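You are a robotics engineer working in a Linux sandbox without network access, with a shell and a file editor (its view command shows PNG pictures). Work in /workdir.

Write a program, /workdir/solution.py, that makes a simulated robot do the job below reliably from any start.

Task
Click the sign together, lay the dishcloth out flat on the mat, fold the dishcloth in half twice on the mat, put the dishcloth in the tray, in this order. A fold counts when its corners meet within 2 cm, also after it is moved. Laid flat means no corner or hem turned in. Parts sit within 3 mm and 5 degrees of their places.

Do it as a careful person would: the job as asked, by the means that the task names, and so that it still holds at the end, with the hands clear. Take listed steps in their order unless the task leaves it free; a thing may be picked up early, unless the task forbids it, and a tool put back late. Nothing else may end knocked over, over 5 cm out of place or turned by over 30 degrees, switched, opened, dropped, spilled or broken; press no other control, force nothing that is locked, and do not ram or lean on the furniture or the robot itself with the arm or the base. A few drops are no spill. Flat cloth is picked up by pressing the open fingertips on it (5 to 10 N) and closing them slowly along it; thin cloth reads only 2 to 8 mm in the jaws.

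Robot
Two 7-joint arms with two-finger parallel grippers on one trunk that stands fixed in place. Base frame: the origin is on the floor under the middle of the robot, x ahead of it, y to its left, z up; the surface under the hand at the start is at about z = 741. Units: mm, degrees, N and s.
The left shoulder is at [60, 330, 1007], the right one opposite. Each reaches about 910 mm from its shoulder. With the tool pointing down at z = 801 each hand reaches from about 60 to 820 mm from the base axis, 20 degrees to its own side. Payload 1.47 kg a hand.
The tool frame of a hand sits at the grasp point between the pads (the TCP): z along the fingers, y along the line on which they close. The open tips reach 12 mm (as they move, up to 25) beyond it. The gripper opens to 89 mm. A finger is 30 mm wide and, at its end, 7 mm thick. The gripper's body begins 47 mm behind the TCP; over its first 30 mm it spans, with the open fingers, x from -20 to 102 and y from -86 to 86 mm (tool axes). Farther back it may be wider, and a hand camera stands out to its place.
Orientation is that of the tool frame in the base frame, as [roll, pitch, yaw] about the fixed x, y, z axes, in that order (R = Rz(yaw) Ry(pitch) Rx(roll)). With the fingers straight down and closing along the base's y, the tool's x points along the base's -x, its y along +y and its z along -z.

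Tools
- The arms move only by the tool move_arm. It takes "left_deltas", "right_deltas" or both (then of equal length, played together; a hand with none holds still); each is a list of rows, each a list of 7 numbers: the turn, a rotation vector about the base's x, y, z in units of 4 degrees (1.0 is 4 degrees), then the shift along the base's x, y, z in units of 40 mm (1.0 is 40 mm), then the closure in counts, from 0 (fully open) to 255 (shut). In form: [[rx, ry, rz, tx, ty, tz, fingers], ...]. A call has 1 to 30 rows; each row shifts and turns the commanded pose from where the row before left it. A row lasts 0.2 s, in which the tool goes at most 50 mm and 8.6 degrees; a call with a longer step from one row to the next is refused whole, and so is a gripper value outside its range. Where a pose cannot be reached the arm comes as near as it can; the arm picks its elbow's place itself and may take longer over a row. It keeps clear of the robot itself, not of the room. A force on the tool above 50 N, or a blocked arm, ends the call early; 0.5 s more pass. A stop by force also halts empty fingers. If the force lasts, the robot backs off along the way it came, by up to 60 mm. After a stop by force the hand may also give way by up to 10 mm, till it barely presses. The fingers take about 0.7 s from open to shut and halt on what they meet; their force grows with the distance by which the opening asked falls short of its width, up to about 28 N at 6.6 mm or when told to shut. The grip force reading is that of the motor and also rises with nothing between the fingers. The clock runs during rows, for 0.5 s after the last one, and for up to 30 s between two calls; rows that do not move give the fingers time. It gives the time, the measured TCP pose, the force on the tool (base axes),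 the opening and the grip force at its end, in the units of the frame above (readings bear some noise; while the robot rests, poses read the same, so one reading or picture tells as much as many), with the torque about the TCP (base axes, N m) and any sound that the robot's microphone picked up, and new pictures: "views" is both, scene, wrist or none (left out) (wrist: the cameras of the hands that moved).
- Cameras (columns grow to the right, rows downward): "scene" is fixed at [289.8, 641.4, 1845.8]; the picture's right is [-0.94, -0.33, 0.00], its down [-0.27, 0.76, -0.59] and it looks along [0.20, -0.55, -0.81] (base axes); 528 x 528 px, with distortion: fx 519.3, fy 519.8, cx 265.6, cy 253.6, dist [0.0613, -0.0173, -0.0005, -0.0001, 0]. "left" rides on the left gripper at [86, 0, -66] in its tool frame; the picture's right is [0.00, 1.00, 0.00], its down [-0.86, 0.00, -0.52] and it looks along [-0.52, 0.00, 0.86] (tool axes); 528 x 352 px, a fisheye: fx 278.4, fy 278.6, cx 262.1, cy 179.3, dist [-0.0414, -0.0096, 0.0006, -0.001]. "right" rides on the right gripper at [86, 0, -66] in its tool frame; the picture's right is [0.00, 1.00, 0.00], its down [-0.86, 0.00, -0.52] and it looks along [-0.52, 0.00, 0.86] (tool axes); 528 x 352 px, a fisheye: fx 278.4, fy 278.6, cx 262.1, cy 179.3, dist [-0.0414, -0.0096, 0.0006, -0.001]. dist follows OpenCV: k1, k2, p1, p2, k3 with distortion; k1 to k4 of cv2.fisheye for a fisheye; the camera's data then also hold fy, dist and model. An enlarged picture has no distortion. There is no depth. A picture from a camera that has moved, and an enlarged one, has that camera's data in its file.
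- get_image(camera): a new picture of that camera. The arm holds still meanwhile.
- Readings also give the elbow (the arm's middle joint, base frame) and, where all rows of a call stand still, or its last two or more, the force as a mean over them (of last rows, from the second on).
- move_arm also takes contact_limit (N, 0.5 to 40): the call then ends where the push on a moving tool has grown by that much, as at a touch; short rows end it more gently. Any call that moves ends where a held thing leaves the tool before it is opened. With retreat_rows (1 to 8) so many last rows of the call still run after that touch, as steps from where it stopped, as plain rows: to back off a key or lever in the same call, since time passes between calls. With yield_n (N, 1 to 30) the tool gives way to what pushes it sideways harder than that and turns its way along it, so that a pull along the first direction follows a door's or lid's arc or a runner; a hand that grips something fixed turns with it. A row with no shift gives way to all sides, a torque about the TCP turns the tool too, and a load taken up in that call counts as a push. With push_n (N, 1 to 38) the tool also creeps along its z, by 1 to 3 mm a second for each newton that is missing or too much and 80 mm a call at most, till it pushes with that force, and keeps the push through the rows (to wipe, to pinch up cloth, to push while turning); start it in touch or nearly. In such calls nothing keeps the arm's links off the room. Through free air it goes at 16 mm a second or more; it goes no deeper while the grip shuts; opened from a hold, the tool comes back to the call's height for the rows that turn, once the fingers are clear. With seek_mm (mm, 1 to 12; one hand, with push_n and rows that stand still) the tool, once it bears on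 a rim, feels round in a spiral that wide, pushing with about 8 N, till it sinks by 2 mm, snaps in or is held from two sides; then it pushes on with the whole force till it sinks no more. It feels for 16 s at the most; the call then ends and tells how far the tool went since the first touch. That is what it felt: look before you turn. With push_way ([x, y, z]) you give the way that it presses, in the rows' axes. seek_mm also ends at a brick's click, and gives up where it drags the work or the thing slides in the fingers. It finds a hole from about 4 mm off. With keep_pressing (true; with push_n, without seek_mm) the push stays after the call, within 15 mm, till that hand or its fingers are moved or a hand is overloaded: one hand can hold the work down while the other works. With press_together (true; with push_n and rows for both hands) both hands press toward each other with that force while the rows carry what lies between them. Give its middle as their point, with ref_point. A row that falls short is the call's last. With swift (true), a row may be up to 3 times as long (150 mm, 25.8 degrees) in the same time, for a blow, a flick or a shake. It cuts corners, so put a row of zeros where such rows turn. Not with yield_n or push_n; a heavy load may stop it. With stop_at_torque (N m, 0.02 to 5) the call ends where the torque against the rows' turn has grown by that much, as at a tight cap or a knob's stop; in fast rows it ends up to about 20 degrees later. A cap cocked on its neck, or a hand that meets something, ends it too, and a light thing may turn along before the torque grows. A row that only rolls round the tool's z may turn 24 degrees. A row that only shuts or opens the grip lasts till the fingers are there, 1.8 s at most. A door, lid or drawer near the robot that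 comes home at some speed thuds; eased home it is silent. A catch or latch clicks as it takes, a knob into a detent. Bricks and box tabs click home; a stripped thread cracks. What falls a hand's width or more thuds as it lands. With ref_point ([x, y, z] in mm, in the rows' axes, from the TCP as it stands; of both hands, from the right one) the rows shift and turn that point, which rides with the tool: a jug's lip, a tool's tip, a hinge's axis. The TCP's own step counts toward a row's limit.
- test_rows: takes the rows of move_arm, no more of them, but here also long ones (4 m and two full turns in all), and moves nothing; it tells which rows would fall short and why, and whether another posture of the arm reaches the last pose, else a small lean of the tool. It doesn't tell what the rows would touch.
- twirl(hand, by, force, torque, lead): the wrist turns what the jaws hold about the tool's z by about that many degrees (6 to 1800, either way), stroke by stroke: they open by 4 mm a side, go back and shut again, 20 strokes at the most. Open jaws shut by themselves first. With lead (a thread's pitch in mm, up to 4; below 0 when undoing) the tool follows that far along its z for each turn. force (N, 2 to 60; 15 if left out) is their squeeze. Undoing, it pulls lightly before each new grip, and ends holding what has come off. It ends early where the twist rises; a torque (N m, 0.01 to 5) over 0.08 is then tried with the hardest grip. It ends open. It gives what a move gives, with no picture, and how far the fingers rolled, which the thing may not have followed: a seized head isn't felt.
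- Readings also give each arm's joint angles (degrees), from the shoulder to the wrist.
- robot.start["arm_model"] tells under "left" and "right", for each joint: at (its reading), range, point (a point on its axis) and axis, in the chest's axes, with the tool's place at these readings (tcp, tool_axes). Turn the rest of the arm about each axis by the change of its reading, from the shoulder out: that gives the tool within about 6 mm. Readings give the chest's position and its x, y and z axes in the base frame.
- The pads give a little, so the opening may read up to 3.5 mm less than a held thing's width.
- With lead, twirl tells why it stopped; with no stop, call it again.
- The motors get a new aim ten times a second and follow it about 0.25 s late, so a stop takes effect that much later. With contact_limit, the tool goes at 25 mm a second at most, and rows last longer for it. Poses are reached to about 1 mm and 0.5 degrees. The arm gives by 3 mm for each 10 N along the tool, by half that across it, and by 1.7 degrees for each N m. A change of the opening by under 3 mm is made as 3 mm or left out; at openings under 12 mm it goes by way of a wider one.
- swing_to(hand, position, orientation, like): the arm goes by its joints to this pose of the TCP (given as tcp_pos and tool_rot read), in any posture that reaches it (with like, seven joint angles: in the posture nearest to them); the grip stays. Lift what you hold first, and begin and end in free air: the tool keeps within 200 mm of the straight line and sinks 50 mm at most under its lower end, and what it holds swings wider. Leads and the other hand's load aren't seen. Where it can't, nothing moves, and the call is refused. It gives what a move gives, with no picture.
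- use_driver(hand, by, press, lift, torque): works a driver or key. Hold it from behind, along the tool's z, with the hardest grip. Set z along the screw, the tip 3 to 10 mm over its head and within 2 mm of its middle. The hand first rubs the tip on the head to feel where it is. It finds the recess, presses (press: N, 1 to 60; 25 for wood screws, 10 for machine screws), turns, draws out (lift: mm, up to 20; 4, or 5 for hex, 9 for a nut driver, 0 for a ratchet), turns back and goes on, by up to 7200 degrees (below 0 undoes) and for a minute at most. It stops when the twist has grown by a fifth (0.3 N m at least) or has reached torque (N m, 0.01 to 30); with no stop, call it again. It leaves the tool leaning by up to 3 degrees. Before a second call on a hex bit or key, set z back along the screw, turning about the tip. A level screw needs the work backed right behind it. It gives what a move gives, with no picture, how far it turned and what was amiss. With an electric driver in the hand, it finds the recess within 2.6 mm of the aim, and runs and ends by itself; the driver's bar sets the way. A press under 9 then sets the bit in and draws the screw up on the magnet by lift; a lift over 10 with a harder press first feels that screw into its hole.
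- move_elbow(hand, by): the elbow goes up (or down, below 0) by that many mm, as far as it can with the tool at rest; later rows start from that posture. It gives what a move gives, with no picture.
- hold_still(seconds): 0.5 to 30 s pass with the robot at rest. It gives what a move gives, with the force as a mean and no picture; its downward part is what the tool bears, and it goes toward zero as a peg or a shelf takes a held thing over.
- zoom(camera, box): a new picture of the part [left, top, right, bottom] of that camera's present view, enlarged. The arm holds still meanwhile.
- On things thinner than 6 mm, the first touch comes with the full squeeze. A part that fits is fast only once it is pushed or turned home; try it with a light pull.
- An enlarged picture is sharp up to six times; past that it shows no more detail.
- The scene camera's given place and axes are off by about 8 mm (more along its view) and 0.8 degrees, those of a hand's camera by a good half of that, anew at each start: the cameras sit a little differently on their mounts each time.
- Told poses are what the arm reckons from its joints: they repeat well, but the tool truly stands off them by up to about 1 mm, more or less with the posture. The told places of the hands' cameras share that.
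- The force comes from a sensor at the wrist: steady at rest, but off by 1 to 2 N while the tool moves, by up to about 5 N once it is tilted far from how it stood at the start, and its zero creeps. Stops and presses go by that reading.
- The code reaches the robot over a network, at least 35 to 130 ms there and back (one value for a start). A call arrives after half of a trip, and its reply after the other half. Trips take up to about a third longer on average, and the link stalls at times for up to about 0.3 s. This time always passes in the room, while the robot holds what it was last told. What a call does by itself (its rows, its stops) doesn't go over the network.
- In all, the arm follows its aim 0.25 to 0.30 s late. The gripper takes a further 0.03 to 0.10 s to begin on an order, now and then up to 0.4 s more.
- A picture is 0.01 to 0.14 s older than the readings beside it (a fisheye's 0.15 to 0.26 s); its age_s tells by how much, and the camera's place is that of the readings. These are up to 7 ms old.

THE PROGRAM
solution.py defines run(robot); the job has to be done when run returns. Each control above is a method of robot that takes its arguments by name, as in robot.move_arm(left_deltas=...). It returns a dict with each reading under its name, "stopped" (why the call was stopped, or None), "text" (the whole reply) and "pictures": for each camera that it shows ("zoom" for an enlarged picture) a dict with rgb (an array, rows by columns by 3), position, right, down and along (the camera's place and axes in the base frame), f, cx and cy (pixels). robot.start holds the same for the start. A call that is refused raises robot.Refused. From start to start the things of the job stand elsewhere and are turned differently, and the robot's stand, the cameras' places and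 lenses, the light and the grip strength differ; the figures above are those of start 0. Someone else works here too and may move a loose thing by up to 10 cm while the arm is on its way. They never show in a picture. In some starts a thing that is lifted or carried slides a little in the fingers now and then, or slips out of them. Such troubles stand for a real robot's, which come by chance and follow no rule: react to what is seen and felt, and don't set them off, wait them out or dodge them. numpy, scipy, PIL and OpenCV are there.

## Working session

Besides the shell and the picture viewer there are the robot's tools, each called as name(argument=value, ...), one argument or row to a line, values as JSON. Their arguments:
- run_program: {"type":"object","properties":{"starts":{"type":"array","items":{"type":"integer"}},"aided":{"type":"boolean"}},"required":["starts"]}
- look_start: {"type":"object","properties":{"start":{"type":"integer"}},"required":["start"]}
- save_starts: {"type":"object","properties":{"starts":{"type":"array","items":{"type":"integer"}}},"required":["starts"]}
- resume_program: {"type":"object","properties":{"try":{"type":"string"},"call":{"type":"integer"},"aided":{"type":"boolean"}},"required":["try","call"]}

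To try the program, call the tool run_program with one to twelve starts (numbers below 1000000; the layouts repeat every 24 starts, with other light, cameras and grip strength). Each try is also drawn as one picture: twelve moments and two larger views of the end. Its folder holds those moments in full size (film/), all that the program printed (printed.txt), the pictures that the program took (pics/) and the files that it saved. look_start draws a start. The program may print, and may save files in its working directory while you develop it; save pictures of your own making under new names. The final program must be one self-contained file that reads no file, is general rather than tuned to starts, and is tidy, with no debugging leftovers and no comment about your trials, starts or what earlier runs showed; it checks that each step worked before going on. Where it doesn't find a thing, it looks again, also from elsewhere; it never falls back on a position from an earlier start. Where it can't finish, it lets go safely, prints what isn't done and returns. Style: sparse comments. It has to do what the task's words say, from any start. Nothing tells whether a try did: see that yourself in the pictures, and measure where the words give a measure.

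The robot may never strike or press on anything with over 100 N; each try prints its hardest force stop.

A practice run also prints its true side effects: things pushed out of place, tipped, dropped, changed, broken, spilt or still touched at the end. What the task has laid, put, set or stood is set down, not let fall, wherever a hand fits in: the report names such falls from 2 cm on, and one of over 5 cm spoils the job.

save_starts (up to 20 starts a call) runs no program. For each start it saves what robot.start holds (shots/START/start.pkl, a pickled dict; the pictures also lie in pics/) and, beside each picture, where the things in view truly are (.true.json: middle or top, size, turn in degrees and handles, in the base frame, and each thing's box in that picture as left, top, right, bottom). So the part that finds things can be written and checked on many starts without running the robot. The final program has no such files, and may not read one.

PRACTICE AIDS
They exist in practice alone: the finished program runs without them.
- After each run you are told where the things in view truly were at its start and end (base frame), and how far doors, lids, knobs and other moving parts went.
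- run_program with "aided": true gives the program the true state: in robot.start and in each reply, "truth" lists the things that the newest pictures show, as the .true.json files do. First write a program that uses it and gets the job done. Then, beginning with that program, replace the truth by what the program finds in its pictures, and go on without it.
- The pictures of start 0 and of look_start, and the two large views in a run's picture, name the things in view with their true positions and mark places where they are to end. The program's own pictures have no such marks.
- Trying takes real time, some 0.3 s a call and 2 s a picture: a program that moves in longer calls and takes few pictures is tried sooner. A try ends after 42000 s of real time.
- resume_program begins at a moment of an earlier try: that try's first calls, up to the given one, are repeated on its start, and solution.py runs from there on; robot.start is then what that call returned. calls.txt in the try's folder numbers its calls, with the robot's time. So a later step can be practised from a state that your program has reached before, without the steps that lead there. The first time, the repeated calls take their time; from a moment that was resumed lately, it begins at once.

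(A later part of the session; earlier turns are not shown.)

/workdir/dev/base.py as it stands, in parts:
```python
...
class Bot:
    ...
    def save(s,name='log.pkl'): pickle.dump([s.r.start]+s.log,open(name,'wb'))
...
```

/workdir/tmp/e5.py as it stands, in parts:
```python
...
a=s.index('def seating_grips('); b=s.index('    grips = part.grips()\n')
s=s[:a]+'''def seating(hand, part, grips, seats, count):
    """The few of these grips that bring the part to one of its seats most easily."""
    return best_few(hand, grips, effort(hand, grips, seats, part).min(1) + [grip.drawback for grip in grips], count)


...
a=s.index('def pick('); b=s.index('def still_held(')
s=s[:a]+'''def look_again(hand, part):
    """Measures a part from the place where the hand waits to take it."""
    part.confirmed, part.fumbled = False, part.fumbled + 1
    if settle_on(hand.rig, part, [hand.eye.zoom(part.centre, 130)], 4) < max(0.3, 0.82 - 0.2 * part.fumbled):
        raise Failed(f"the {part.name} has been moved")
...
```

```bash
cd /workdir; cat src/a_core.py
```

```text
"""Click the price sign together, then lay out, fold twice and put away the dishcloth."""
import collections
import contextlib
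import copy
import functools
import itertools
import re

import cv2
import numpy as np
from scipy.optimize import least_squares
from scipy.spatial.transform import Rotation

X, Y, Z = np.eye(3)
TABLE = 740.0
MAT = 741.0
DOWN = [0, 0, -1]


class Failed(Exception):
    """A step did not work."""


class Hopeless(Exception):
    """Trying again will not help."""


# ---------------------------------------------------------------- geometry

def unit(v):
    v = np.asarray(v, float)
    return v / np.linalg.norm(v, axis=-1, keepdims=True)


def norm(v):
    return np.linalg.norm(v, axis=-1)


def sin(deg):
    return np.sin(np.radians(deg))


def cos(deg):
    return np.cos(np.radians(deg))


def wrap(deg, period=360):
    return (deg + period / 2) % period - period / 2


def heading(deg):
    return np.array([cos(deg), sin(deg), 0.0])


def bearing(v):
    return np.degrees(np.arctan2(v[1], v[0]))


def at(p, z):
    return np.array([p[0], p[1], z], float)


def turn(axis, deg):
    return Rotation.from_rotvec(unit(axis) * np.radians(deg)).as_matrix()


def turn_between(R0, R1):
    return Rotation.from_matrix(R1 @ R0.T).as_rotvec(degrees=True)


def tool(azimuth, tilt=0.0, roll=0.0):
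    """Fingers down, camera side toward the azimuth; a positive tilt points them to that side."""
    return turn(Z, azimuth) @ turn(Y, -tilt) @ turn(X, roll) @ np.diag([1.0, -1.0, -1.0])


def tip(width):
    """How far the fingertips reach beyond the TCP at this opening."""
    return 12 + 13 * np.sqrt(max(0.0, 1 - (width / 89) ** 2))


def ramp(n):
    return np.arange(1, n + 1) / n


def polyline(points, step):
    points = np.array(points, float)
    s = np.r_[0, np.cumsum(norm(np.diff(points, axis=0)))]
    marks = ramp(int(np.ceil(s[-1] / step))) * s[-1]
    return np.stack([np.interp(marks, s, column) for column in points.T], 1)


class Box:
    def __init__(self, centre, R, size):
        self.centre, self.R, self.half = np.array(centre, float), R, np.array(size, float) / 2

    def lattice(self):
        return block(*np.outer(self.half, np.linspace(-1, 1, 7))) @ self.R.T + self.centre

    def distance(self, points):
        d = np.abs((points - self.centre) @ self.R) - self.half
        return norm(np.maximum(d, 0)) + np.minimum(d.max(-1), 0)

    def hides(self, origin, points, margin):
        start, ways = (origin - self.centre) @ self.R, (points - origin) @ self.R + 1e-9
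        a, b = (-self.half - margin - start) / ways, (self.half + margin - start) / ways
        enter, leave = np.minimum(a, b).max(-1), np.maximum(a, b).min(-1)
        return (enter < leave) & (enter < 1) & (enter > 0)


def boxed(pieces, p, R):
    return [Box(p + R @ (piece.min(0) + piece.max(0)) / 2, R, np.ptp(piece, axis=0)) for piece in pieces]


def balls_in(low, high, radius):
    """Spheres (x, y, z, r) that line the inside of a box."""
    low, high = np.array(low) + radius, np.array(high) - radius
    axes = [np.linspace(a, b, 1 + int(np.ceil(abs(b - a) / (1.6 * radius) - 1e-6))) for a, b in zip(low, high)]
    return np.array([(*p, radius) for p in itertools.product(*axes)])


@functools.lru_cache(None)
def hand_shape(width):
    w, t = width / 2, tip(width)
    linkage = [(x, w + y, t - z, 10) for x in (-4, 4) for y, z in ((10, 46), (22, 55), (34, 64), (42 - w / 5, 68 + w / 4))]
    finger = np.vstack([balls_in((-15, w, t - 14), (15, w + 7, t), 3.5),
                        balls_in((-15, w, t - 44), (15, w + 14, t - 13), 7), linkage])
    body = np.vstack([balls_in((-24, -51, -75), (24, 51, -46), 12),
                      balls_in((-36, -52, -175), (36, 52, -70), 26),
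                      balls_in((-54, -18, -122), (-30, 18, -80), 12),
                      balls_in((76, -20, -102), (110, 20, -60), 14),
                      [(45, 0, -115, 12), (65, 0, -103, 12), (0, 0, -200, 44), (0, 0, -245, 48)]])
    return np.vstack([finger, finger * [1, -1, 1, 1], body])


# ---------------------------------------------------------------- kinematics

class Chain:
    """Batched kinematics of one arm, from the model that the robot tells."""

    def __init__(self, start, side):
        model = start["arm_model"][side]
        origin, axes = np.array(start["chest position"]), np.array(start["chest axes"])
        self.zero, self.limits = np.array(model["at"]), np.array(model["range"])
        self.points = np.array(model["point"]) @ axes + origin
        self.axes = unit(np.array(model["axis"]) @ axes)
        self.tcp = np.array(model["tcp"]) @ axes + origin
        self.frame = Rotation.from_matrix((np.array(model["tool_axes"]) @ axes).T).as_matrix()
        self.skew = np.array([np.cross(np.eye(3), a) for a in self.axes])
        self.shoulder, self.balked = self.points[0], np.empty((0, 7))

    def forward(self, q):
        d = np.radians(q - self.zero)[..., None, None]
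        turns = np.eye(3) + np.sin(d) * self.skew + (1 - np.cos(d)) * (self.skew @ self.skew)
        R, t = np.tile(np.eye(3), (len(q), 1, 1)), np.zeros((len(q), 3))
        points, axes = np.empty((2, len(q), 7, 3))
        for i in range(7):
            points[:, i], axes[:, i] = R @ self.points[i] + t, R @ self.axes[i]
            R = R @ turns[:, i]
            t = points[:, i] - R @ self.points[i]
        return R @ self.tcp + t, R @ self.frame, points, axes

    def linearise(self, q, p, R):
        p0, R0, points, axes = self.forward(q)
        error = np.c_[p - p0, 200 * Rotation.from_matrix(R @ R0.swapaxes(1, 2)).as_rotvec()]
        return error, np.concatenate([np.cross(axes, p0[:, None] - points), 200 * axes], 2)

    def solve(self, p, R, q, relax=30):
        """Joint angles and a strain figure (above 10: out of reach) for each pose, starting from q."""
        weight = np.array([0, 0, 60, 0, 20, 0, 3.0])
        for i in range(relax + 12):
            error, Jt = self.linearise(q, p, R)
            error *= np.minimum(1, 120 / (norm(error) + 1e-9))[:, None]
            pull = weight * (i < relax)
            step = np.linalg.solve(Jt @ Jt.swapaxes(1, 2) + np.diag(pull + 40),
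                                   Jt @ error[..., None] - (pull * np.radians(q))[..., None])[..., 0]
            q = np.clip(q + np.clip(np.degrees(step), -20, 20), self.limits[:, 0] + 3, self.limits[:, 1] - 3)
        error, Jt = self.linearise(q, p, R)
        margin = np.minimum(q - self.limits[:, 0], self.limits[:, 1] - q)
        agility = np.linalg.svd(Jt, compute_uv=False)[:, -1]
        strain = ((q[:, 2] / 50) ** 2 + (q[:, 4] / 70) ** 2 + (q[:, 6] / 170) ** 2
                  + (np.maximum(0, 25 - margin) ** 2).sum(1) / 80
                  + (np.maximum(0, 50 - q[:, 3]) / 9) ** 2 + (np.maximum(0, 50 - agility) / 18) ** 2
                  + 5 * (np.abs(q[:, None] - self.balked).max(2) < 10).sum(1))
        return q, strain + np.where(norm(error) > 1, 100 + norm(error), 0)

    def postures(self, p, R):
        """The most relaxed posture, elbow up, for each pose."""
        p, R = np.reshape(p, (-1, 3)), np.reshape(R, (-1, 3, 3))
        out = p - 240 * R[:, :, 2] - self.shoulder
        base = np.degrees(np.arctan2(out[:, 1], out[:, 0])) * self.axes[0, 2].round()
        seeds = np.array([(0, 10, 0, 105, q5, q6, q7) for q5, q6 in ((0, 60), (0, -40), (50, 40), (-50, 40))
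                          for q7 in (-110, 0, 110)], float)
        q = np.tile(seeds, (len(p), 1))
        q[:, 0] = np.repeat(base, len(seeds))
        q, strain = self.solve(np.repeat(p, len(seeds), 0), np.repeat(R, len(seeds), 0), q)
        best = strain.reshape(len(p), -1).argmin(1) + np.arange(len(p)) * len(seeds)
        return q[best], strain[best]

    def links(self, q):
        """Spheres along the base, the upper arm and the cranked forearm."""
        points, axes = self.forward(q)[2:]
        shoulder, elbow, wrist = points[:, 1], points[:, 3], points[:, 4]
        crank = wrist - axes[:, 4] * ((wrist - elbow) * axes[:, 4]).sum(1, keepdims=True) * 0.7
        balls = [np.c_[a + (b - a) * t, np.full(len(q), radius)] for a, b, radius, count
                 in ((shoulder - Z * 200, shoulder, 76.0, 2), (shoulder, elbow, 66.0, 4), (elbow, crank, 58.0, 2), (crank, wrist, 52.0, 4))
                 for t in ramp(count)]
        return np.stack(balls, 1)


# ---------------------------------------------------------------- motion

class Rig:
    """The robot with its latest readings and what is known to stand around it."""

    def __init__(self, robot):
        self.robot, self.reading, self.settled, self.rows_played = robot, robot.start, False, 0
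        self.fixtures, self.parts = {"unseen": [Box((950, 0, TABLE + 130), np.eye(3), (460, 1400, 260))]}, []
        self.trunk = Box((-35, 0, 1100), np.eye(3), (140, 340, 720))
        self.mat, self.tray, self.low, self.high, self.doubted, self.dragged = None, None, None, None, [], []
        self.strayed, self.uncovered, self.tray_shifted, self.clicks, self.fumbles = False, False, False, 0, 0
        self.left, self.right = self.hands = Hand(self, "left"), Hand(self, "right")

    def call(self, control, **arguments):
        try:
            reply = getattr(self.robot, control)(**arguments)
        except self.robot.Refused as why:
            raise Failed(f"{control} was refused: {why}") from None
        if "left_tcp_pos" in reply:
            self.reading, self.settled = reply, control == "hold_still"
        self.clicks += "snap" in reply["text"]
        return reply

    disturbed = property(lambda self: self.strayed or self.uncovered or any(part.fumbled > 1 for part in self.parts))

    def all(self, kind):
        return [part for part in self.parts if type(part) is kind]

    def settle(self):
        """Pictures lag behind the readings, so they only count once the arms have come to rest."""
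        if not self.settled:
            self.call("hold_still", seconds=0.8)

    def play(self, tracks, **options):
        """Runs (position, orientation, opening) rows for each hand; None keeps a value. Returns why it stopped."""
        for first in range(0, len(next(iter(tracks.values()))), 30):
            before = {hand: (hand.aim_p, hand.aim_R) for hand in tracks}
            rows = {hand.side + "_deltas": [hand.row(*pose) for pose in track[first:first + 30]]
                    for hand, track in tracks.items()}
            try:
                stopped = self.call("move_arm", views="none", **rows, **options)["stopped"]
            except Failed:
                for hand, aim in before.items():
                    hand.aim_p, hand.aim_R = aim
                raise
            self.rows_played = first + next((int(n) for n in re.findall(r"in row (\d+)", stopped or "")), 30)
            for hand in tracks:
                if stopped or "push_n" in options:
                    hand.aim_p = hand.p
                if stopped and norm(turn_between(hand.R, hand.aim_R)) > 1.5:
                    hand.aim_R = hand.R
            if stopped:
                return stopped
        return None

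    def clearance(self, balls, ignore=(), floor=True):
        """Least gap between each set of spheres and the room."""
        gap = balls[..., 2] - TABLE if floor else np.full(balls.shape[:-1], 999.0)
        loose = [part.boxes() for part in self.parts if part not in ignore and not part.holder]
        for box in itertools.chain([self.trunk], *self.fixtures.values(), *loose):
            gap = np.minimum(gap, box.distance(balls[..., :3]))
        return (gap - balls[..., 3]).min(-1)


class Hand:
    """An arm with its gripper; its poses allow for the offsets by which the joints' zeros are wrong."""

    def __init__(self, rig, side):
        self.rig, self.side = rig, side
        self.sign = 1 if side == "left" else -1
        self.chain, self.offsets = Chain(rig.robot.start, side), np.zeros(7)
        self.aim_p, self.aim_R = self.p, self.R
        self.opening = 0.0 if self.read("finger_force") > 10 else float(self.width)
        self.held, self.squeezed = None, 0.0
        self.eye = Eye(self)

    def read(self, name):
        return np.array(self.rig.reading[f"{self.side}_{name}"], float)

    def leverage(self, point):
        """The shifts of a point on the hand, and the turns, that a degree more in each joint makes."""
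        points, axes = (v[0] for v in self.chain.forward(self.q[None])[2:])
        return np.array([np.radians(np.cross(axes, point - points)), axes])

    @property
    def p(self):
        told = self.read("tcp_pos")
        return told + self.offsets @ self.leverage(told)[0]

    @property
    def R(self):
        told = Rotation.from_euler("xyz", self.read("tool_rot"), degrees=True)
        return (Rotation.from_rotvec(self.offsets @ self.leverage(0)[1], degrees=True) * told).as_matrix()

    q = property(lambda self: self.read("joint angles") + self.offsets)
    width = property(lambda self: self.read("gripper_width"))
    force = property(lambda self: self.read("ft_force"))
    torque = property(lambda self: self.read("wrist_torque"))
    other = property(lambda self: self.rig.right if self.sign > 0 else self.rig.left)

    def outward(self, p):
        return bearing(p - self.chain.shoulder)

    def row(self, p, R, opening):
        p = self.aim_p if p is None else np.array(p, float)
        R = self.aim_R if R is None else R
        self.opening = self.opening if opening is None else float(opening)
        row = [*turn_between(self.aim_R, R) / 4, *(p - self.aim_p) / 40, np.clip(255 * (1 - self.opening / 89), 0, 255)]
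        self.aim_p, self.aim_R = p, R
        return [float(v) for v in row]

    def play(self, track, **options):
        return self.rig.play({self: track}, **options)

    def line(self, p=None, R=None, opening=None, step=25.0, rows=None):
        p = self.aim_p if p is None else np.array(p, float)
        spin = np.zeros(3) if R is None else turn_between(self.aim_R, R)
        rows = rows or int(max(1, np.ceil(norm(p - self.aim_p) / step), np.ceil(norm(spin) / 6)))
        return [(self.aim_p + (p - self.aim_p) * t,
                 Rotation.from_rotvec(spin * t, degrees=True).as_matrix() @ self.aim_R, opening) for t in ramp(rows)]

    def move(self, p=None, R=None, opening=None, step=25.0, rest=0):
        """A straight move through free air, which has to arrive; it sinks slowly, since a stop takes effect late."""
        p, R = self.aim_p if p is None else p, self.aim_R if R is None else R
        step = min(step, 8 / max(0.01, -unit(p - self.aim_p + 1e-9)[2]))
        for _ in range(2):
            stopped = self.play(self.line(p, R, opening, step) + [(None, None, None)] * rest)
            if stopped:
                break
            if norm(self.p - p) < 3 and norm(turn_between(self.R, R)) < 2:
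                return
            self.aim_p, self.aim_R = self.p, self.R
        raise Failed(f"the {self.side} hand did not arrive: {stopped or 'out of reach'}")

    def grip(self, opening):
        if opening != self.opening:
            self.play([(None, None, opening)] + [(None, None, None)] * (2 if opening == 0 else 0))

    def shape(self, p, R, opening):
        balls = np.vstack([hand_shape(round(float(opening))), *([self.held.balls()] if self.held else [])])
        centres = np.einsum("nij,kj->nki", np.reshape(R, (-1, 3, 3)), balls[:, :3]) + np.reshape(p, (-1, 1, 3))
        return np.concatenate([centres, np.broadcast_to(balls[:, 3:], (*centres.shape[:2], 1))], 2)

    def body(self, q, opening):
        p, R = self.chain.forward(q)[:2]
        return np.concatenate([self.shape(p, R, opening), self.chain.links(q)], 1)

    def room(self, q, opening, ignore=(), alone=False):
        """Least gap to the room and, unless that is going to make way, to the other arm in each posture."""
        mine = self.body(q, opening)
        if alone:
            return self.rig.clearance(mine, ignore)
        theirs = self.other.body(self.other.q[None], self.other.width)[0]
        large, theirs = mine[:, mine[0, :, 3] > 10], theirs[theirs[:, 3] > 10]
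        apart = norm(large[:, :, None, :3] - theirs[:, :3]) - large[:, :, None, 3] - theirs[:, 3]
        return np.minimum(self.rig.clearance(mine, ignore), apart.min((1, 2)) - 30)

    def routes(self, goal):
        """Ways to the goal in joint space: straight, with the arm raised, with the base turning apart, and by detours."""
        start, base = self.q, np.arange(7) == 0
        ups = [np.array([0, -lift, 0, fold, 0, 0, 0.0]) for lift, fold in ((12, 0), (20, 15), (32, 20), (45, 35))]
        detours = (start + goal) / 2 + np.random.default_rng(0).normal(size=(80, 7)) * np.linspace(12, 40, 80)[:, None]
        vias = [[start + up, goal + up] for up in ups] + [[via] for via in (np.where(base, start, goal), np.where(base, goal, start), *detours)]
        return [[start, goal]] + [[start, *np.clip(via, *(self.chain.limits + [6, -6]).T), goal] for via in vias]

    def route(self, goal):
        """The first way that keeps well clear, or else the clearest."""
        ends, best = self.room(np.array([self.q, goal]), self.width).min(), (-np.inf, None)
        for i, via in enumerate(self.routes(goal)):
            gap = self.room(polyline(via, 4), self.width).min()
            if gap > best[0]:
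                best = gap, via
            if best[0] > min(30 if i < 4 else 15, ends - 2):
                break
        if best[0] < min(6, ends - 2):
            dbg2('route', self.q.round(), goal.round(), self.other.q.round(), best[0], ends)  #dbg
            raise Failed(f"no clear way for the {self.side} arm")
        return best[1]

    def swing(self, q):
        """Goes to a posture along the joints' straight line, in parts that the robot takes as given."""
        start = self.q
        p = self.chain.forward(start + (q - start) * np.linspace(0, 1, 13)[:, None])[0]
        bulge = norm(p - np.linspace(p[0], p[-1], 13)).max()
        if bulge > 120 or p[:, 2].min() < min(p[0, 2], p[-1, 2]) - 30:
            self.swing((start + q) / 2)
            return self.swing(q)
        (p, told_p), (R, told_R) = self.chain.forward(np.array([q, q - self.offsets]))[:2]
        try:
            stopped = self.rig.call("swing_to", hand=self.side, position=told_p.tolist(), like=q.tolist(),
                                    orientation=Rotation.from_matrix(told_R).as_euler("xyz", degrees=True).tolist())["stopped"]
        except Failed:
            if np.abs(q - start).max() < 25:
                raise
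            self.swing((start + q) / 2)
            return self.swing(q)
        self.aim_p, self.aim_R = (self.p, self.R) if stopped else (p, R)
        if stopped:
            raise Failed(f"the {self.side} arm was stopped: {stopped}")

    def go(self, p, R, q=None):
        if q is None:
            (q,), (strain,) = self.chain.postures(p, R)
            if strain > 100:
                raise Failed(f"the {self.side} arm cannot reach {np.round(p)}")
        if np.abs(q - self.q).max() < 12 and self.room(polyline([self.q, q + 1e-3], 3), self.width).min() > 10:
            return self.move(p, R)
        try:
            for posture in self.route(q)[1:]:
                self.swing(posture)
        except Failed:
            self.chain.balked = np.vstack([self.chain.balked, q])
            raise

    def home_in(self, p, R):
        """Corrects for the play in the joints."""
        self.move(p, R, step=10, rest=2)
        if norm(self.p - p) > 0.4:
            self.move(self.aim_p + p - self.p, rest=2)

    def park(self):
        p = np.array([330, self.sign * 600, 1010.0])
        if norm(self.p - p) > 20:
            self.go(p, tool(self.outward(p)))
```

```bash
cd /workdir; cat src/g_sign.py
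```

```text
# ---------------------------------------------------------------- handling the parts

SEATS = ((Post, Foot, (32, 0, 14)), (Post, Foot, (-32, 0, 14)), (Frame, Foot, (0, 0, 74)),
         (Card, Frame, (0, 0, 17)), (Clip, Card, (0, 0, 50)))
SEARCH = ((0, 0), (0, 1), (0, -1), (1.3, 0), (-1.3, 0), (0, 2), (0, -2), (0, 3.1), (0, -3.1), (0, 4.2), (0, -4.2))


def locate(rig, kind):
    """A loose part of this kind; if one is missing the table is searched again, and from under the cloth."""
    searched = []
    for shift in (0, 60, -60, None):
        loose = sorted((part for part in rig.all(kind) if not part.host), key=lambda part: part.fumbled)
        if any(part.touches_cloth for part in loose[:1]) and kind is not Card:
            uncover(rig)
        for part in loose:
            if not (part.confirmed or inspect(rig, part)):
                rig.parts.remove(part)
                rig.strayed = True
        if len(rig.all(kind)) == dict(KIT)[kind]:
            if loose[0].touches_cloth and kind is not Card and not rig.uncovered:
                return locate(rig, kind)
            return loose[0]
        if shift is None:
            raise Hopeless(f"the {kind.__name__.lower()} was not found")
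        if shift == 60 or not (shift or rig.strayed):
            uncover(rig)
        rig.doubted, views = [], list(look_over(rig, shift))
        take_stock(rig, views, [kind])
        if len(rig.all(kind)) < dict(KIT)[kind] and rig.strayed:
            hunt(rig, kind, views, searched)


def look_again(hand, part):
    """Measures a part from the place where the hand waits to take it."""
    part.confirmed, part.fumbled, hand.rig.fumbles = False, part.fumbled + 1, hand.rig.fumbles + 1
    if settle_on(hand.rig, part, [hand.eye.zoom(part.centre, 130)], 4) < max(0.3, 0.82 - 0.2 * hand.rig.fumbles):
        raise Failed(f"the {part.name} has been moved")


def take_hold(hand, part, width, hold, back=Z):
    """Counts the part as held if the fingers have shut to its width; if not they open and draw back."""
    if not -4.5 < hand.width - width < 2.5 or hand.width < 0.3:
        hand.grip(opening_for(width))
        hand.move(hand.aim_p + back * HOVER)
        part.missed += 1
        raise Failed(f"the {part.name} was not gripped")
    R = hand.R @ hold[1].T
    part.place(hand.p - R @ hold[0], R, holder=hand)
    hand.held, hand.squeezed, hand.rig.fumbles = part, float(hand.width), 0


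def pick(hand, part, grip):
    p, R = compose(part.pose, grip.take)
    hand.other.park()
    hand.grip(opening_for(grip.width))
    hand.go(p + grip.back * HOVER, R)
    look_again(hand, part)
    p, R = compose(part.pose, grip.take)
    hand.move(p + grip.back * 35, R, rest=1)
    hand.play(hand.line(p, step=5), contact_limit=5)
    if (hand.p - p) @ grip.back < 3:
        hand.grip(0)
    take_hold(hand, part, grip.width, grip.hold, grip.back)
    hand.move(hand.aim_p + grip.back * 18, step=4)
    hand.move(hand.aim_p + grip.back * (HOVER - 18), step=12)


def hand_over(card, give, take, goal, grip):
    """One hand pinches the flat card by its ends, with a corner of each fingertip, and holds it out for the other to take by its faces."""
    giver, taker, (p, R) = give.hand, take.hand, give.track[0]
    pinched = card.R.T @ (p - card.p), card.R.T @ R
    taker.park()
    taker.grip(opening_for(grip.width))
    giver.grip(89)
    giver.go(p + lead(R) * 60, R, give.posture)
    look_again(giver, card)
    (low, R), *track = carrying(card, pinched, goal)
    giver.home_in(low + Z * 5, R)
    giver.play([(None, None, None)] * 8, push_n=8, push_way=DOWN)
    giver.play([(None, None, w) for w in (85, 81, 77, 73, 0, 0, 0, 0)], push_n=8, push_way=DOWN)
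    take_hold(giver, card, 84, pinched)
    try:
        together([giver], [[(p, R, None) for p, R in track]])
        p, R = take.track[0]
        taker.go(p + lead(R) * 60, R, take.posture)
        still_held(giver)
        measure(giver.rig, card, [giver.eye.zoom(card.centre, 130)], (0.5, 1, 3), (8, 1, 1), axes=card.R)
        p, R = compose(card.pose, grip.hold)
        taker.move(p + lead(R) * 35, R)
        taker.move(p, step=6, rest=1)
        taker.grip(0)
        take_hold(taker, card, grip.width, grip.hold, -R[:, 2])
    except Failed:
        if giver.held:
            still_held(giver)
            giver.play(giver.line(at(giver.aim_p, low[2]), step=5), contact_limit=2.5)
            let_go(giver, (at(card.p, MAT), card.R))
        raise
    giver.held = None
    giver.grip(89)
    giver.move(giver.aim_p - giver.aim_R[:, 2] * 80, step=10)
    giver.park()
    taker.play(taker.line(taker.aim_p + Z * 90, step=12))


def lose(hand, part, how):
    """Gives a part up as fallen from where it last was."""
    part.fallen, part.confirmed, hand.rig.strayed = True, False, True
    part.place(at(part.p, TABLE), turn(Z, hand.outward(part.p) + 90))
    raise Failed(f"the {part.name} {how}")


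def still_held(hand):
    if hand.width < hand.squeezed - min(2, hand.squeezed / 2):
        part, hand.held = hand.held, None
        lose(hand, part, "slipped out of the fingers")


def tool_for(hand, pose):
    """The pose of the tool that brings the held part to this pose."""
    p, R = hand.held.local
    return pose[0] - pose[1] @ R.T @ p, pose[1] @ R.T


def let_go(hand, pose, host=None):
    hand.grip(opening_for(hand.squeezed))
    part, hand.held = hand.held, None
    part.place(*pose, host=host)
    top = max(piece[:, 2].max() for piece in part.pieces())
    hand.move(at(hand.aim_p, max(hand.aim_p[2] + HOVER, top + 40)), step=12)


def set_down(hand, pose):
    p, R = tool_for(hand, pose)
    hand.go(p + Z * HOVER, R)
    still_held(hand)
    part = hand.held
    if not hand.play(hand.line(p + Z * 14, step=5), contact_limit=5):
        hand.play(hand.line(p - Z * 3, step=3), contact_limit=2.5)
    part.confirmed, part.fumbled = abs(hand.p[2] - p[2]) < 4 and type(part) is Post, 0
    let_go(hand, pose)


def watch(hand, point):
    """Brings the other camera to look at the point along this hand's closing line; returns the cameras that see it."""
    watcher = hand.other
    watcher.grip(89)
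    spots = watcher.eye.vantages(point, watcher.outward(point) + np.arange(-60, 61, 20), (50, 65, 78), (270, 340), 8)
    arm = hand.body(hand.q[None], hand.width)[0]
    arm = arm[arm[:, 3] > 10]

    def drawback(spot):
        camera = spot[0] + spot[1] @ watcher.eye.place
        line = np.linspace(camera, point, 12)[:-1, None]
        gap = (norm(line - arm[:, :3]) - arm[:, 3]).min()
        return (spot[3] + 12 * (1 - abs(unit(point - camera) @ hand.R[:, 1])) + max(0, 30 - gap) / 4
                + max(0, 45 - watcher.room(spot[2][None], 89)[0]) / 4)

    for spot in sorted(spots, key=drawback)[:3]:
        try:
            watcher.go(*spot[:3])
            return [hand.eye, watcher.eye.agreeing_with(hand.eye)]
        except Failed:
            continue
    return [hand.eye]


def find_in_fingers(hand, views):
    """Measures the held part, which may have slid or turned between the pads; returns the share of its outline that is seen."""
    part, (p, R), fits = hand.held, hand.held.pose, []
    for twist, slid in itertools.product((0, 10, -10, 22, -22, 34, -34), (0, 8, 16)):
        if fits and fits[0][0] > 0.93 or abs(twist) > 10 and max(fits, key=lambda way: way[0])[0] > 0.6:
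            break
        spin = turn(hand.R[:, 1], twist)
        part.place(hand.p + spin @ (p - hand.p) - Z * slid, spin @ R, hand)
        fits.append((measure(hand.rig, part, views, (4, 0.5, 4), (0.3, 4, 0.3), axes=hand.R) + 0.08 * (not fits), part.pose))
    support, pose = max(fits, key=lambda way: way[0])
    part.place(*(pose if support > 0.45 else (p, R)), hand)
    return support


def sight_in(hand, eyes, foot, host):
    """Measures the held part and the sign with both cameras; along the sign the watching one alone compares the two."""
    rig, part = hand.rig, hand.held
    near = [eye.zoom(part.centre, 140) for eye in eyes]
    if find_in_fingers(hand, near) <= 0.45:
        raise Failed(f"the {part.name} is not seen in the fingers")
    whole = [eye.zoom((foot.centre + host.centre) / 2, 170 + host.p[2] - TABLE) for eye in eyes]
    if settle_on(rig, foot, whole, 6) < (0.35 if foot.confirmed else 0.5):
        raise Failed("the foot has been moved")
    if host is not foot:
        measure(rig, host, [eye.zoom(host.centre, 140) for eye in eyes], (0, 0.7, 0.7), (0.7, 0.3, 0.5), (3, 2, 1, 0.6), host.R)
    if type(part) in (Card, Clip):
        for thing, views in ((part, near), (foot, whole)):
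            measure(rig, thing, views[-1:], (2, 0, 0), (0, 0, 0), (3, 2, 1, 0.6), foot.R)


def has_slid(hand, eyes):
    """Measures the held part again; tells whether it has come to sit differently in the fingers."""
    part, (p, R) = hand.held, hand.held.pose
    still_held(hand)
    support = find_in_fingers(hand, [eye.zoom(part.centre, 140) for eye in eyes])
    dbg('slid?', round(support, 2), (part.p - p).round(1), turn_between(R, part.R).round(1))  #dbg
    if support > 0.7 and (abs(part.p[2] - p[2]) > 2.5 or norm(turn_between(R, part.R)) > 3):
        return True
    part.place(p, R, hand)
    return False


def jaws_part(hand, zero):
    """Whether the clip sinks under a firm push, as it does only with the card's edge right between its jaws."""
    level = hand.p[2] - 3
    bear_down(hand, zero, 24, level - 1)
    return hand.p[2] < level


def feel_in(hand, eyes, pose, axes):
    """Lowers the held part at places around its seat till it enters; returns the force before that, or None if the part has slid."""
    rig, part, clicks, zero = hand.rig, hand.held, hand.rig.clicks, hand.force
    (p, R), stops, resists = tool_for(hand, pose), [], part.resists
    if hand.play(hand.line(p + Z * (part.travel + 5), step=2.5), contact_limit=4):
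        if rig.clicks > clicks:
            return zero
        if has_slid(hand, eyes):
            return None
        raise Failed(f"the {part.name} meets something above its seat")
    for along, across in SEARCH[:7 if type(part) is Card else None]:
        hand.home_in(p + axes @ (along, across, 0) + Z * (part.travel + 5), R)
        zero = hand.force
        hand.play(hand.line(hand.aim_p - Z * (part.travel + 6), step=2), contact_limit=3)
        dbg(part.name, along, across, 'left', hand.p - p, hand.force)  #dbg
        if hand.p[2] > p[2] + resists and rig.clicks == clicks:
            bear_down(hand, zero, 6, p[2])
            dbg('  pushed', hand.p - p, hand.force)  #dbg
        if rig.clicks > clicks or hand.p[2] < p[2] + resists and (type(part) is not Clip or jaws_part(hand, zero)):
            return zero
        stops.append(hand.p[2] - p[2])
        resists = part.resists + max(0, np.median(stops) - part.travel - 2) * (len(stops) > 1)
        if len(stops) % 3 == 2 and has_slid(hand, eyes):
            return None
    raise Failed(f"the {part.name} does not go in")


def click_in(hand, foot, host, seat):
    """Fits the held part into its seat, which is given in the host's frame."""
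    rig, part = hand.rig, hand.held
    p, R = tool_for(hand, compose(host.pose, seat))
    hand.other.park()
    hand.go(p + Z * HOVER, R)
    still_held(hand)
    eyes = watch(hand, (part.centre + compose(host.pose, seat)[0]) / 2)
    sight_in(hand, eyes, foot, host)
    pose, clicks = compose(host.pose, seat), rig.clicks
    p, R = tool_for(hand, pose)
    hand.move(p + Z * HOVER, R)
    for _ in range(3):
        if (zero := feel_in(hand, eyes, pose, host.R)) is not None:
            break
    else:
        raise Failed(f"the {part.name} keeps sliding in the fingers")
    home = rig.clicks > clicks or bear_down(hand, zero, part.takes, tool_for(hand, pose)[0][2] - 5)
    let_go(hand, pose, host)
    if not home:
        press_home(rig, part)


def bear_down(hand, zero, limit, lowest):
    """Pushes straight down till a click is heard or the limit is reached, then eases off; tells whether it got so far.

    Under load the arm gives outward and pitches, which would jam the part; each step takes that back.
    """
    p, R, aim_R, clicks = hand.p, hand.R, hand.aim_R, hand.rig.clicks
    way = -Z - 0.27 * heading(hand.outward(p))
    for _ in range(20):
        sideways = at(0.3 * (hand.force - zero) + (p - hand.p) * (0.3 if hand.held else 1), 0)
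        step = (hand.aim_p + min(3.5, limit / 3) * way + sideways, R @ hand.R.T @ hand.aim_R, None)
        stopped = hand.play([step, (None, None, None)])
        dbg2('     ', (hand.p - p).round(1), (hand.force - zero).round(1), stopped or '', 'snap' if 'snap' in hand.rig.reading['text'] else '')  #dbg
        home = hand.rig.clicks > clicks or (hand.force - zero)[2] > limit
        if home or stopped or hand.p[2] < lowest:
            break
    hand.play(hand.line(hand.p, aim_R, rows=4))
    return home


def press_home(rig, part):
    """Presses on the part with the shut fingertips, or their lower edge where the tool leans; tells whether it is felt to be home."""
    top, lift, ways = part.p + part.R[:, 2] * part.crown, Z * (part.height - part.crown + 30), []
    tilts = np.repeat((0, 15, 30), 4)
    tools = np.array([tool(bearing(part.R[:, 0]) + spin, tilt) for spin, tilt in zip(itertools.cycle((0, 90, 180, 270)), tilts)])
    places = top - tools[:, :, 2] * tip(0) + tools[:, :, 0] * 14 * (tilts > 0)[:, None]
    for hand in rig.hands:
        q, strain = hand.chain.postures(places, tools)
        strain = np.maximum(strain, hand.chain.solve(places + lift, tools, q, relax=0)[1])
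        cost = strain + tilts / 5 + 100 * (hand.room(q, 0, [other for other in rig.parts if other.host], alone=True) < 5)
        cost += 50 * (part.crown < part.height) * (np.abs(tools[:, :, 0] @ part.R[:, 0]) > 0.5) * (tilts > 0)
        ways.append((cost.min(), hand, places[cost.argmin()], tools[cost.argmin()]))
    _, hand, p, R = min(ways, key=lambda way: way[0])
    hand.other.park()
    hand.grip(0)
    hand.go(p + lift, R)
    hand.home_in(p + Z * 14, R)
    zero = hand.force
    hand.play(hand.line(hand.aim_p - Z * 17, step=3), contact_limit=3)
    dbg('press left', hand.p - p, hand.side, round(np.degrees(np.arccos(min(1, -R[2, 2])))))  #dbg
    home = bear_down(hand, zero, 38, p[2] - 6) and hand.p[2] < p[2] + 1.5
    dbg2('pressed', hand.p - p)  #dbg
    hand.move(p + lift)
    return home


def proudness(rig, part):
    """How far a fitted part stands above its seat; None if it is not seen there."""
    foot = rig.all(Foot)[0]
    seat, place = part.local, foot.local
    hands = sorted(rig.hands, key=lambda hand: norm(part.p - hand.chain.shoulder))
    for hand in hands:
        spots = hand.eye.vantages(part.centre, hand.outward(part.p) + np.arange(-40, 41, 20), (50, 65), (260,), alone=True)
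        for spot in sorted(spots, key=lambda spot: spot[3] + 6 * abs(spot[1][:, 0] @ foot.R[:, 0]) - 4 * spot[1][2, 2])[:1]:
            hand.other.park()
            hand.grip(89)
            hand.go(*spot[:3])
            views = [hand.eye.zoom((part.centre + foot.centre) / 2, 150 + part.p[2] - TABLE)]
            rig.parts.remove(part)
            if settle_on(rig, foot, views, 4) < 0.6:
                settle_on(rig, foot, views, 8)
            rig.parts.append(part)
            support = measure(rig, part, views, (1.5, 0.5, 5), (0.5, 1.5, 0.5), axes=part.R)
            proud, part.local, foot.local = part.local[0][2] - seat[0][2], seat, place
            dbg('check', part.name, round(support, 2), round(proud, 1))  #dbg
            if support > 0.5:
                return proud
    return None


def back_off(rig):
    """Takes both hands up and away from whatever they are close to."""
    for hand in rig.hands:
        hand.aim_p, hand.aim_R = hand.p, hand.R
        if hand.held is None and hand.opening < 20:
            hand.grip(45)
        if hand.room(hand.q[None], hand.width, alone=True)[0] < 25:
            hand.play(hand.line(hand.p + Z * 60, step=12))


def free_spot(rig):
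    spots = np.array([rig.mat[0] + (dx, dy, 0) for dx in (0, -70, 60) for dy in (-40, -130, 40)])
    return spots[np.minimum(rig.clearance(np.c_[spots, np.zeros(len(spots))][:, None], floor=False), 130).argmax()]


def make_sure(rig, part):
    """Looks at a fitted part and presses it home if it stands proud; tells whether it is seen in its seat."""
    for attempt in range(3):
        proud = proudness(rig, part)
        if proud is None or proud < 2:
            return proud is not None
        if press_home(rig, part) and attempt:
            return True
    raise Hopeless(f"the {part.name} does not go home")


def make_room(rig, part):
    """Slides the tray a little, and only once, away from a part that has got under its rim."""
    tray = rig.tray
    if rig.tray_shifted or tray.distance(part.centre) > 20:
        raise Failed(f"no hand can get at the {part.name}")
    local = (tray.centre - part.centre) @ tray.R
    axis = (np.abs(local) - tray.half)[:2].argmax()
    way = np.linspace(at(tray.centre, 0), at(tray.centre + tray.R[:, axis] * np.sign(local[axis]) * 36, 0), 8)
    stance = easiest(pressings(rig.right, way, [(0, 0, 0)]))
    rig.tray_shifted = True
    slide([stance])
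    see_tray(rig)


def fetch(rig, part, seat):
    """Gets the part into a hand and returns the pose in which that hand can seat it, or else takes a step toward that."""
    seats, spot = [(seat[0], seat[1] @ turn(Z, spin)) for spin in part.spins], free_spot(rig)
    if way := part.missed < 2 and plan(rig, part, seats, spot):
        hand, grip, pose, final = way
        dbg('PLAN', part.name, hand.side, final)  #dbg
        pick(hand, part, grip)
        return pose if final else set_down(hand, pose)
    if way := part.missed < 2 and type(part) is Card and part.flat and plan_hand_over(rig, part, seats, spot):
        dbg('HANDOVER', way[0].hand.side, way[0].cost, way[1].cost, fmt(way[2][0]), fmt(way[2][1][:, 2] * 100), fmt(way[0].track[0][1].T * 100))  #dbg
        hand_over(part, *way[:-1])
        return way[-1]
    part.confirmed, part.missed = False, 0
    for foot in rig.all(Foot):
        if norm(part.centre - foot.p) < 200:
            inspect(rig, foot)
    stance = way_out(rig, part, spot)
    if not stance:
        return make_room(rig, part)
    dbg('DRAG', part.name, stance.hand.side, stance.cost, fmt(part.centre), fmt(stance.track[-1][0] - stance.track[0][0]), fmt(stance.track[0][1] * 100))  #dbg
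    slide([stance], 10)
    before = part.pose
    part.place(part.p + stance.track[-1][0] - stance.track[0][0], part.R)
    if not inspect(rig, part):
        part.place(*before)
    return None


def look_on_sign(rig, part, p, R):
    """Looks for a part that has fallen at its seat; it may have dropped in or, if it is the card, stick there askew."""
    kind = type(part)
    expected = [kind(p + Z * up, R) for up in (0, part.travel / 2, part.travel)]
    askew = [R @ turn(Y, twist) for twist in (32, -32) if kind is Card]
    rig.parts.remove(part)
    if not examine(rig, kind, expected[0].centre, expected + [kind(expected[1].centre - A[:, 2] * part.height / 2, A) for A in askew]):
        rig.parts.append(part)


def dropped_in(rig, kind, host, seat):
    """Presses home a loose part that is known to sit in its seat; tells whether there was one."""
    for part in rig.all(kind):
        if part.confirmed and not (part.host or part.holder) and part.sits_in(*compose(host.pose, seat)):
            part.place(*compose(host.pose, seat), host=host)
            felt = press_home(rig, part)
            if not (make_sure(rig, part) or felt):
                lose(rig.right, part, "is not in its place")
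            return True
    return False


def mount(rig, kind, host, place):
    """Gets one part into its place on the host, picking up from wherever a failed attempt has left off."""
    foot, seat, troubles = rig.all(Foot)[0], (np.array(place, float), np.eye(3)), 0
    foot.confirmed = False
    for _ in range(18):
        hand = next((hand for hand in rig.hands if hand.held), None)
        try:
            for part in rig.all(kind):
                if part.host and norm(part.local[0] - place) < 10:
                    if make_sure(rig, part):
                        return
                    lose(rig.right, part, "is not in its place")
                fallen, part.fallen = part.fallen, False
                if fallen and norm((part.p - compose(host.pose, seat)[0])[:2]) < 30:
                    look_on_sign(rig, part, *compose(host.pose, seat))
            if hand:
                still_held(hand)
                if not inspect(rig, foot) or troubles % (4 if kind is Card else 2) == 0:
                    put_aside(hand)
                    if not (foot.confirmed or inspect(rig, foot)):
                        raise Failed("the foot was not found")
                    continue
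            else:
                part = locate(rig, kind)
                if dropped_in(rig, kind, host, seat):
                    return
                pose = fetch(rig, part, compose(host.pose, seat))
                if not pose:
                    continue
                hand, seat = part.holder, (seat[0], host.R.T @ pose[1])
            click_in(hand, foot, host, seat)
        except Failed as why:
            print(f"Trying again: {why}.")
            troubles += 1
            back_off(rig)
    raise Hopeless(f"the {kind.__name__.lower()} could not be fitted")


def put_aside(hand):
    """Sets the held part down on the mat in the way that suits the arm best."""
    part = hand.held
    rests = part.rests(free_spot(hand.rig)) or Part.rests(part, free_spot(hand.rig))
    rests += [(p, R @ turn(Z, spin)) for p, R in rests for spin in part.spins if type(part) is Post]
    rests, lifts = zip(*[((p + Z * lift, R), lift) for p, R in rests for lift in (0, 5, 10)])
    hold = (-part.local[1].T @ part.local[0], part.local[1].T)
    hand.held = None
    cost = effort(hand, [Grip(hold, hold, hand.squeezed, True, 0)], rests, part)[0] + np.multiply(lifts, 5)
    hand.held = part
    if not np.isfinite(cost.min()):
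        raise Failed(f"the {part.name} cannot be set down")
    hand.other.park()
    set_down(hand, rests[cost.argmin()])


def build_sign(rig):
    for kind, host, place in SEATS:
        mount(rig, kind, next(part for part in rig.all(host) if host is Foot or part.host), place)
```

```bash
cd /workdir; ls runs/196_start273/pics | grep png | sed -n 40,70p | tr '\n' ' '; ls runs/196_start273/film; sed -n 156,167p runs/196_start273/calls.txt; grep -E "^#(15[5-9]|16[0-9]) " runs/196_start273/log.txt | cut -c1-200
```

```text
152_zoom.png 176_zoom.png 184_zoom.png 198_right.png 201_right.png 204_right.png 209_left.png 212_left.png 215_left.png 221_right.png 224_right.png 227_right.png 233_left.png 234_zoom.png 239_left.png 240_zoom.png 249_right.png 250_zoom.png 253_right.png 254_zoom.png 261_left.png 262_zoom.png 268_left.png 269_zoom.png 277_right.png 278_zoom.png 285_right.png 286_zoom.png 291_right.png 292_zoom.png 297_right.png 00_0s.png
01_61s.png
02_94s.png
03_165s.png
04_258s.png
05_365s.png
06_546s.png
07_709s.png
08_876s.png
09_1079s.png
10_1262s.png
11_1499s.png
156 240.6 s move_arm
157 242.6 s move_arm
158 244.4 s move_arm
159 246.1 s move_arm
160 247.2 s move_arm
161 249.2 s swing_to
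162 251.2 s swing_to
163 253.2 s move_arm
164 254.5 s move_arm
165 256.2 s swing_to
166 257.5 s hold_still
167 257.6 s get_image
#155   meas m51 post sup 1.00 [ 738.4 -372.6  747.3] d [-0.4 -0.4 -0.5] [ 0.   0.  -0.7]
#162 FAILED the right arm was stopped: stopped (right hand): the held thing left the tool; the commanded pose is now the measured one < swing go set_down fetch mount
#162 FAILED the post slipped out of the fingers < lose still_held mount build_sign do_sign
#167  rec m52 post False [] [ 517. -172.  776.]
```

```bash
cd /workdir; python3 -c "
from PIL import Image
d='runs/196_start273/'
fs=['film/04_258s.png','pics/198_right.png','pics/201_right.png','pics/204_right.png','pics/209_left.png','pics/212_left.png']
W=Image.new('RGB',(528*3,528+352))
for i,f in enumerate(fs):
    im=Image.open(d+f); im.thumbnail((528,528))
    W.paste(im,((i%3)*528,(i//3)*528))
W.save('tmp/a.png')
"
```

```text
(no output)
```

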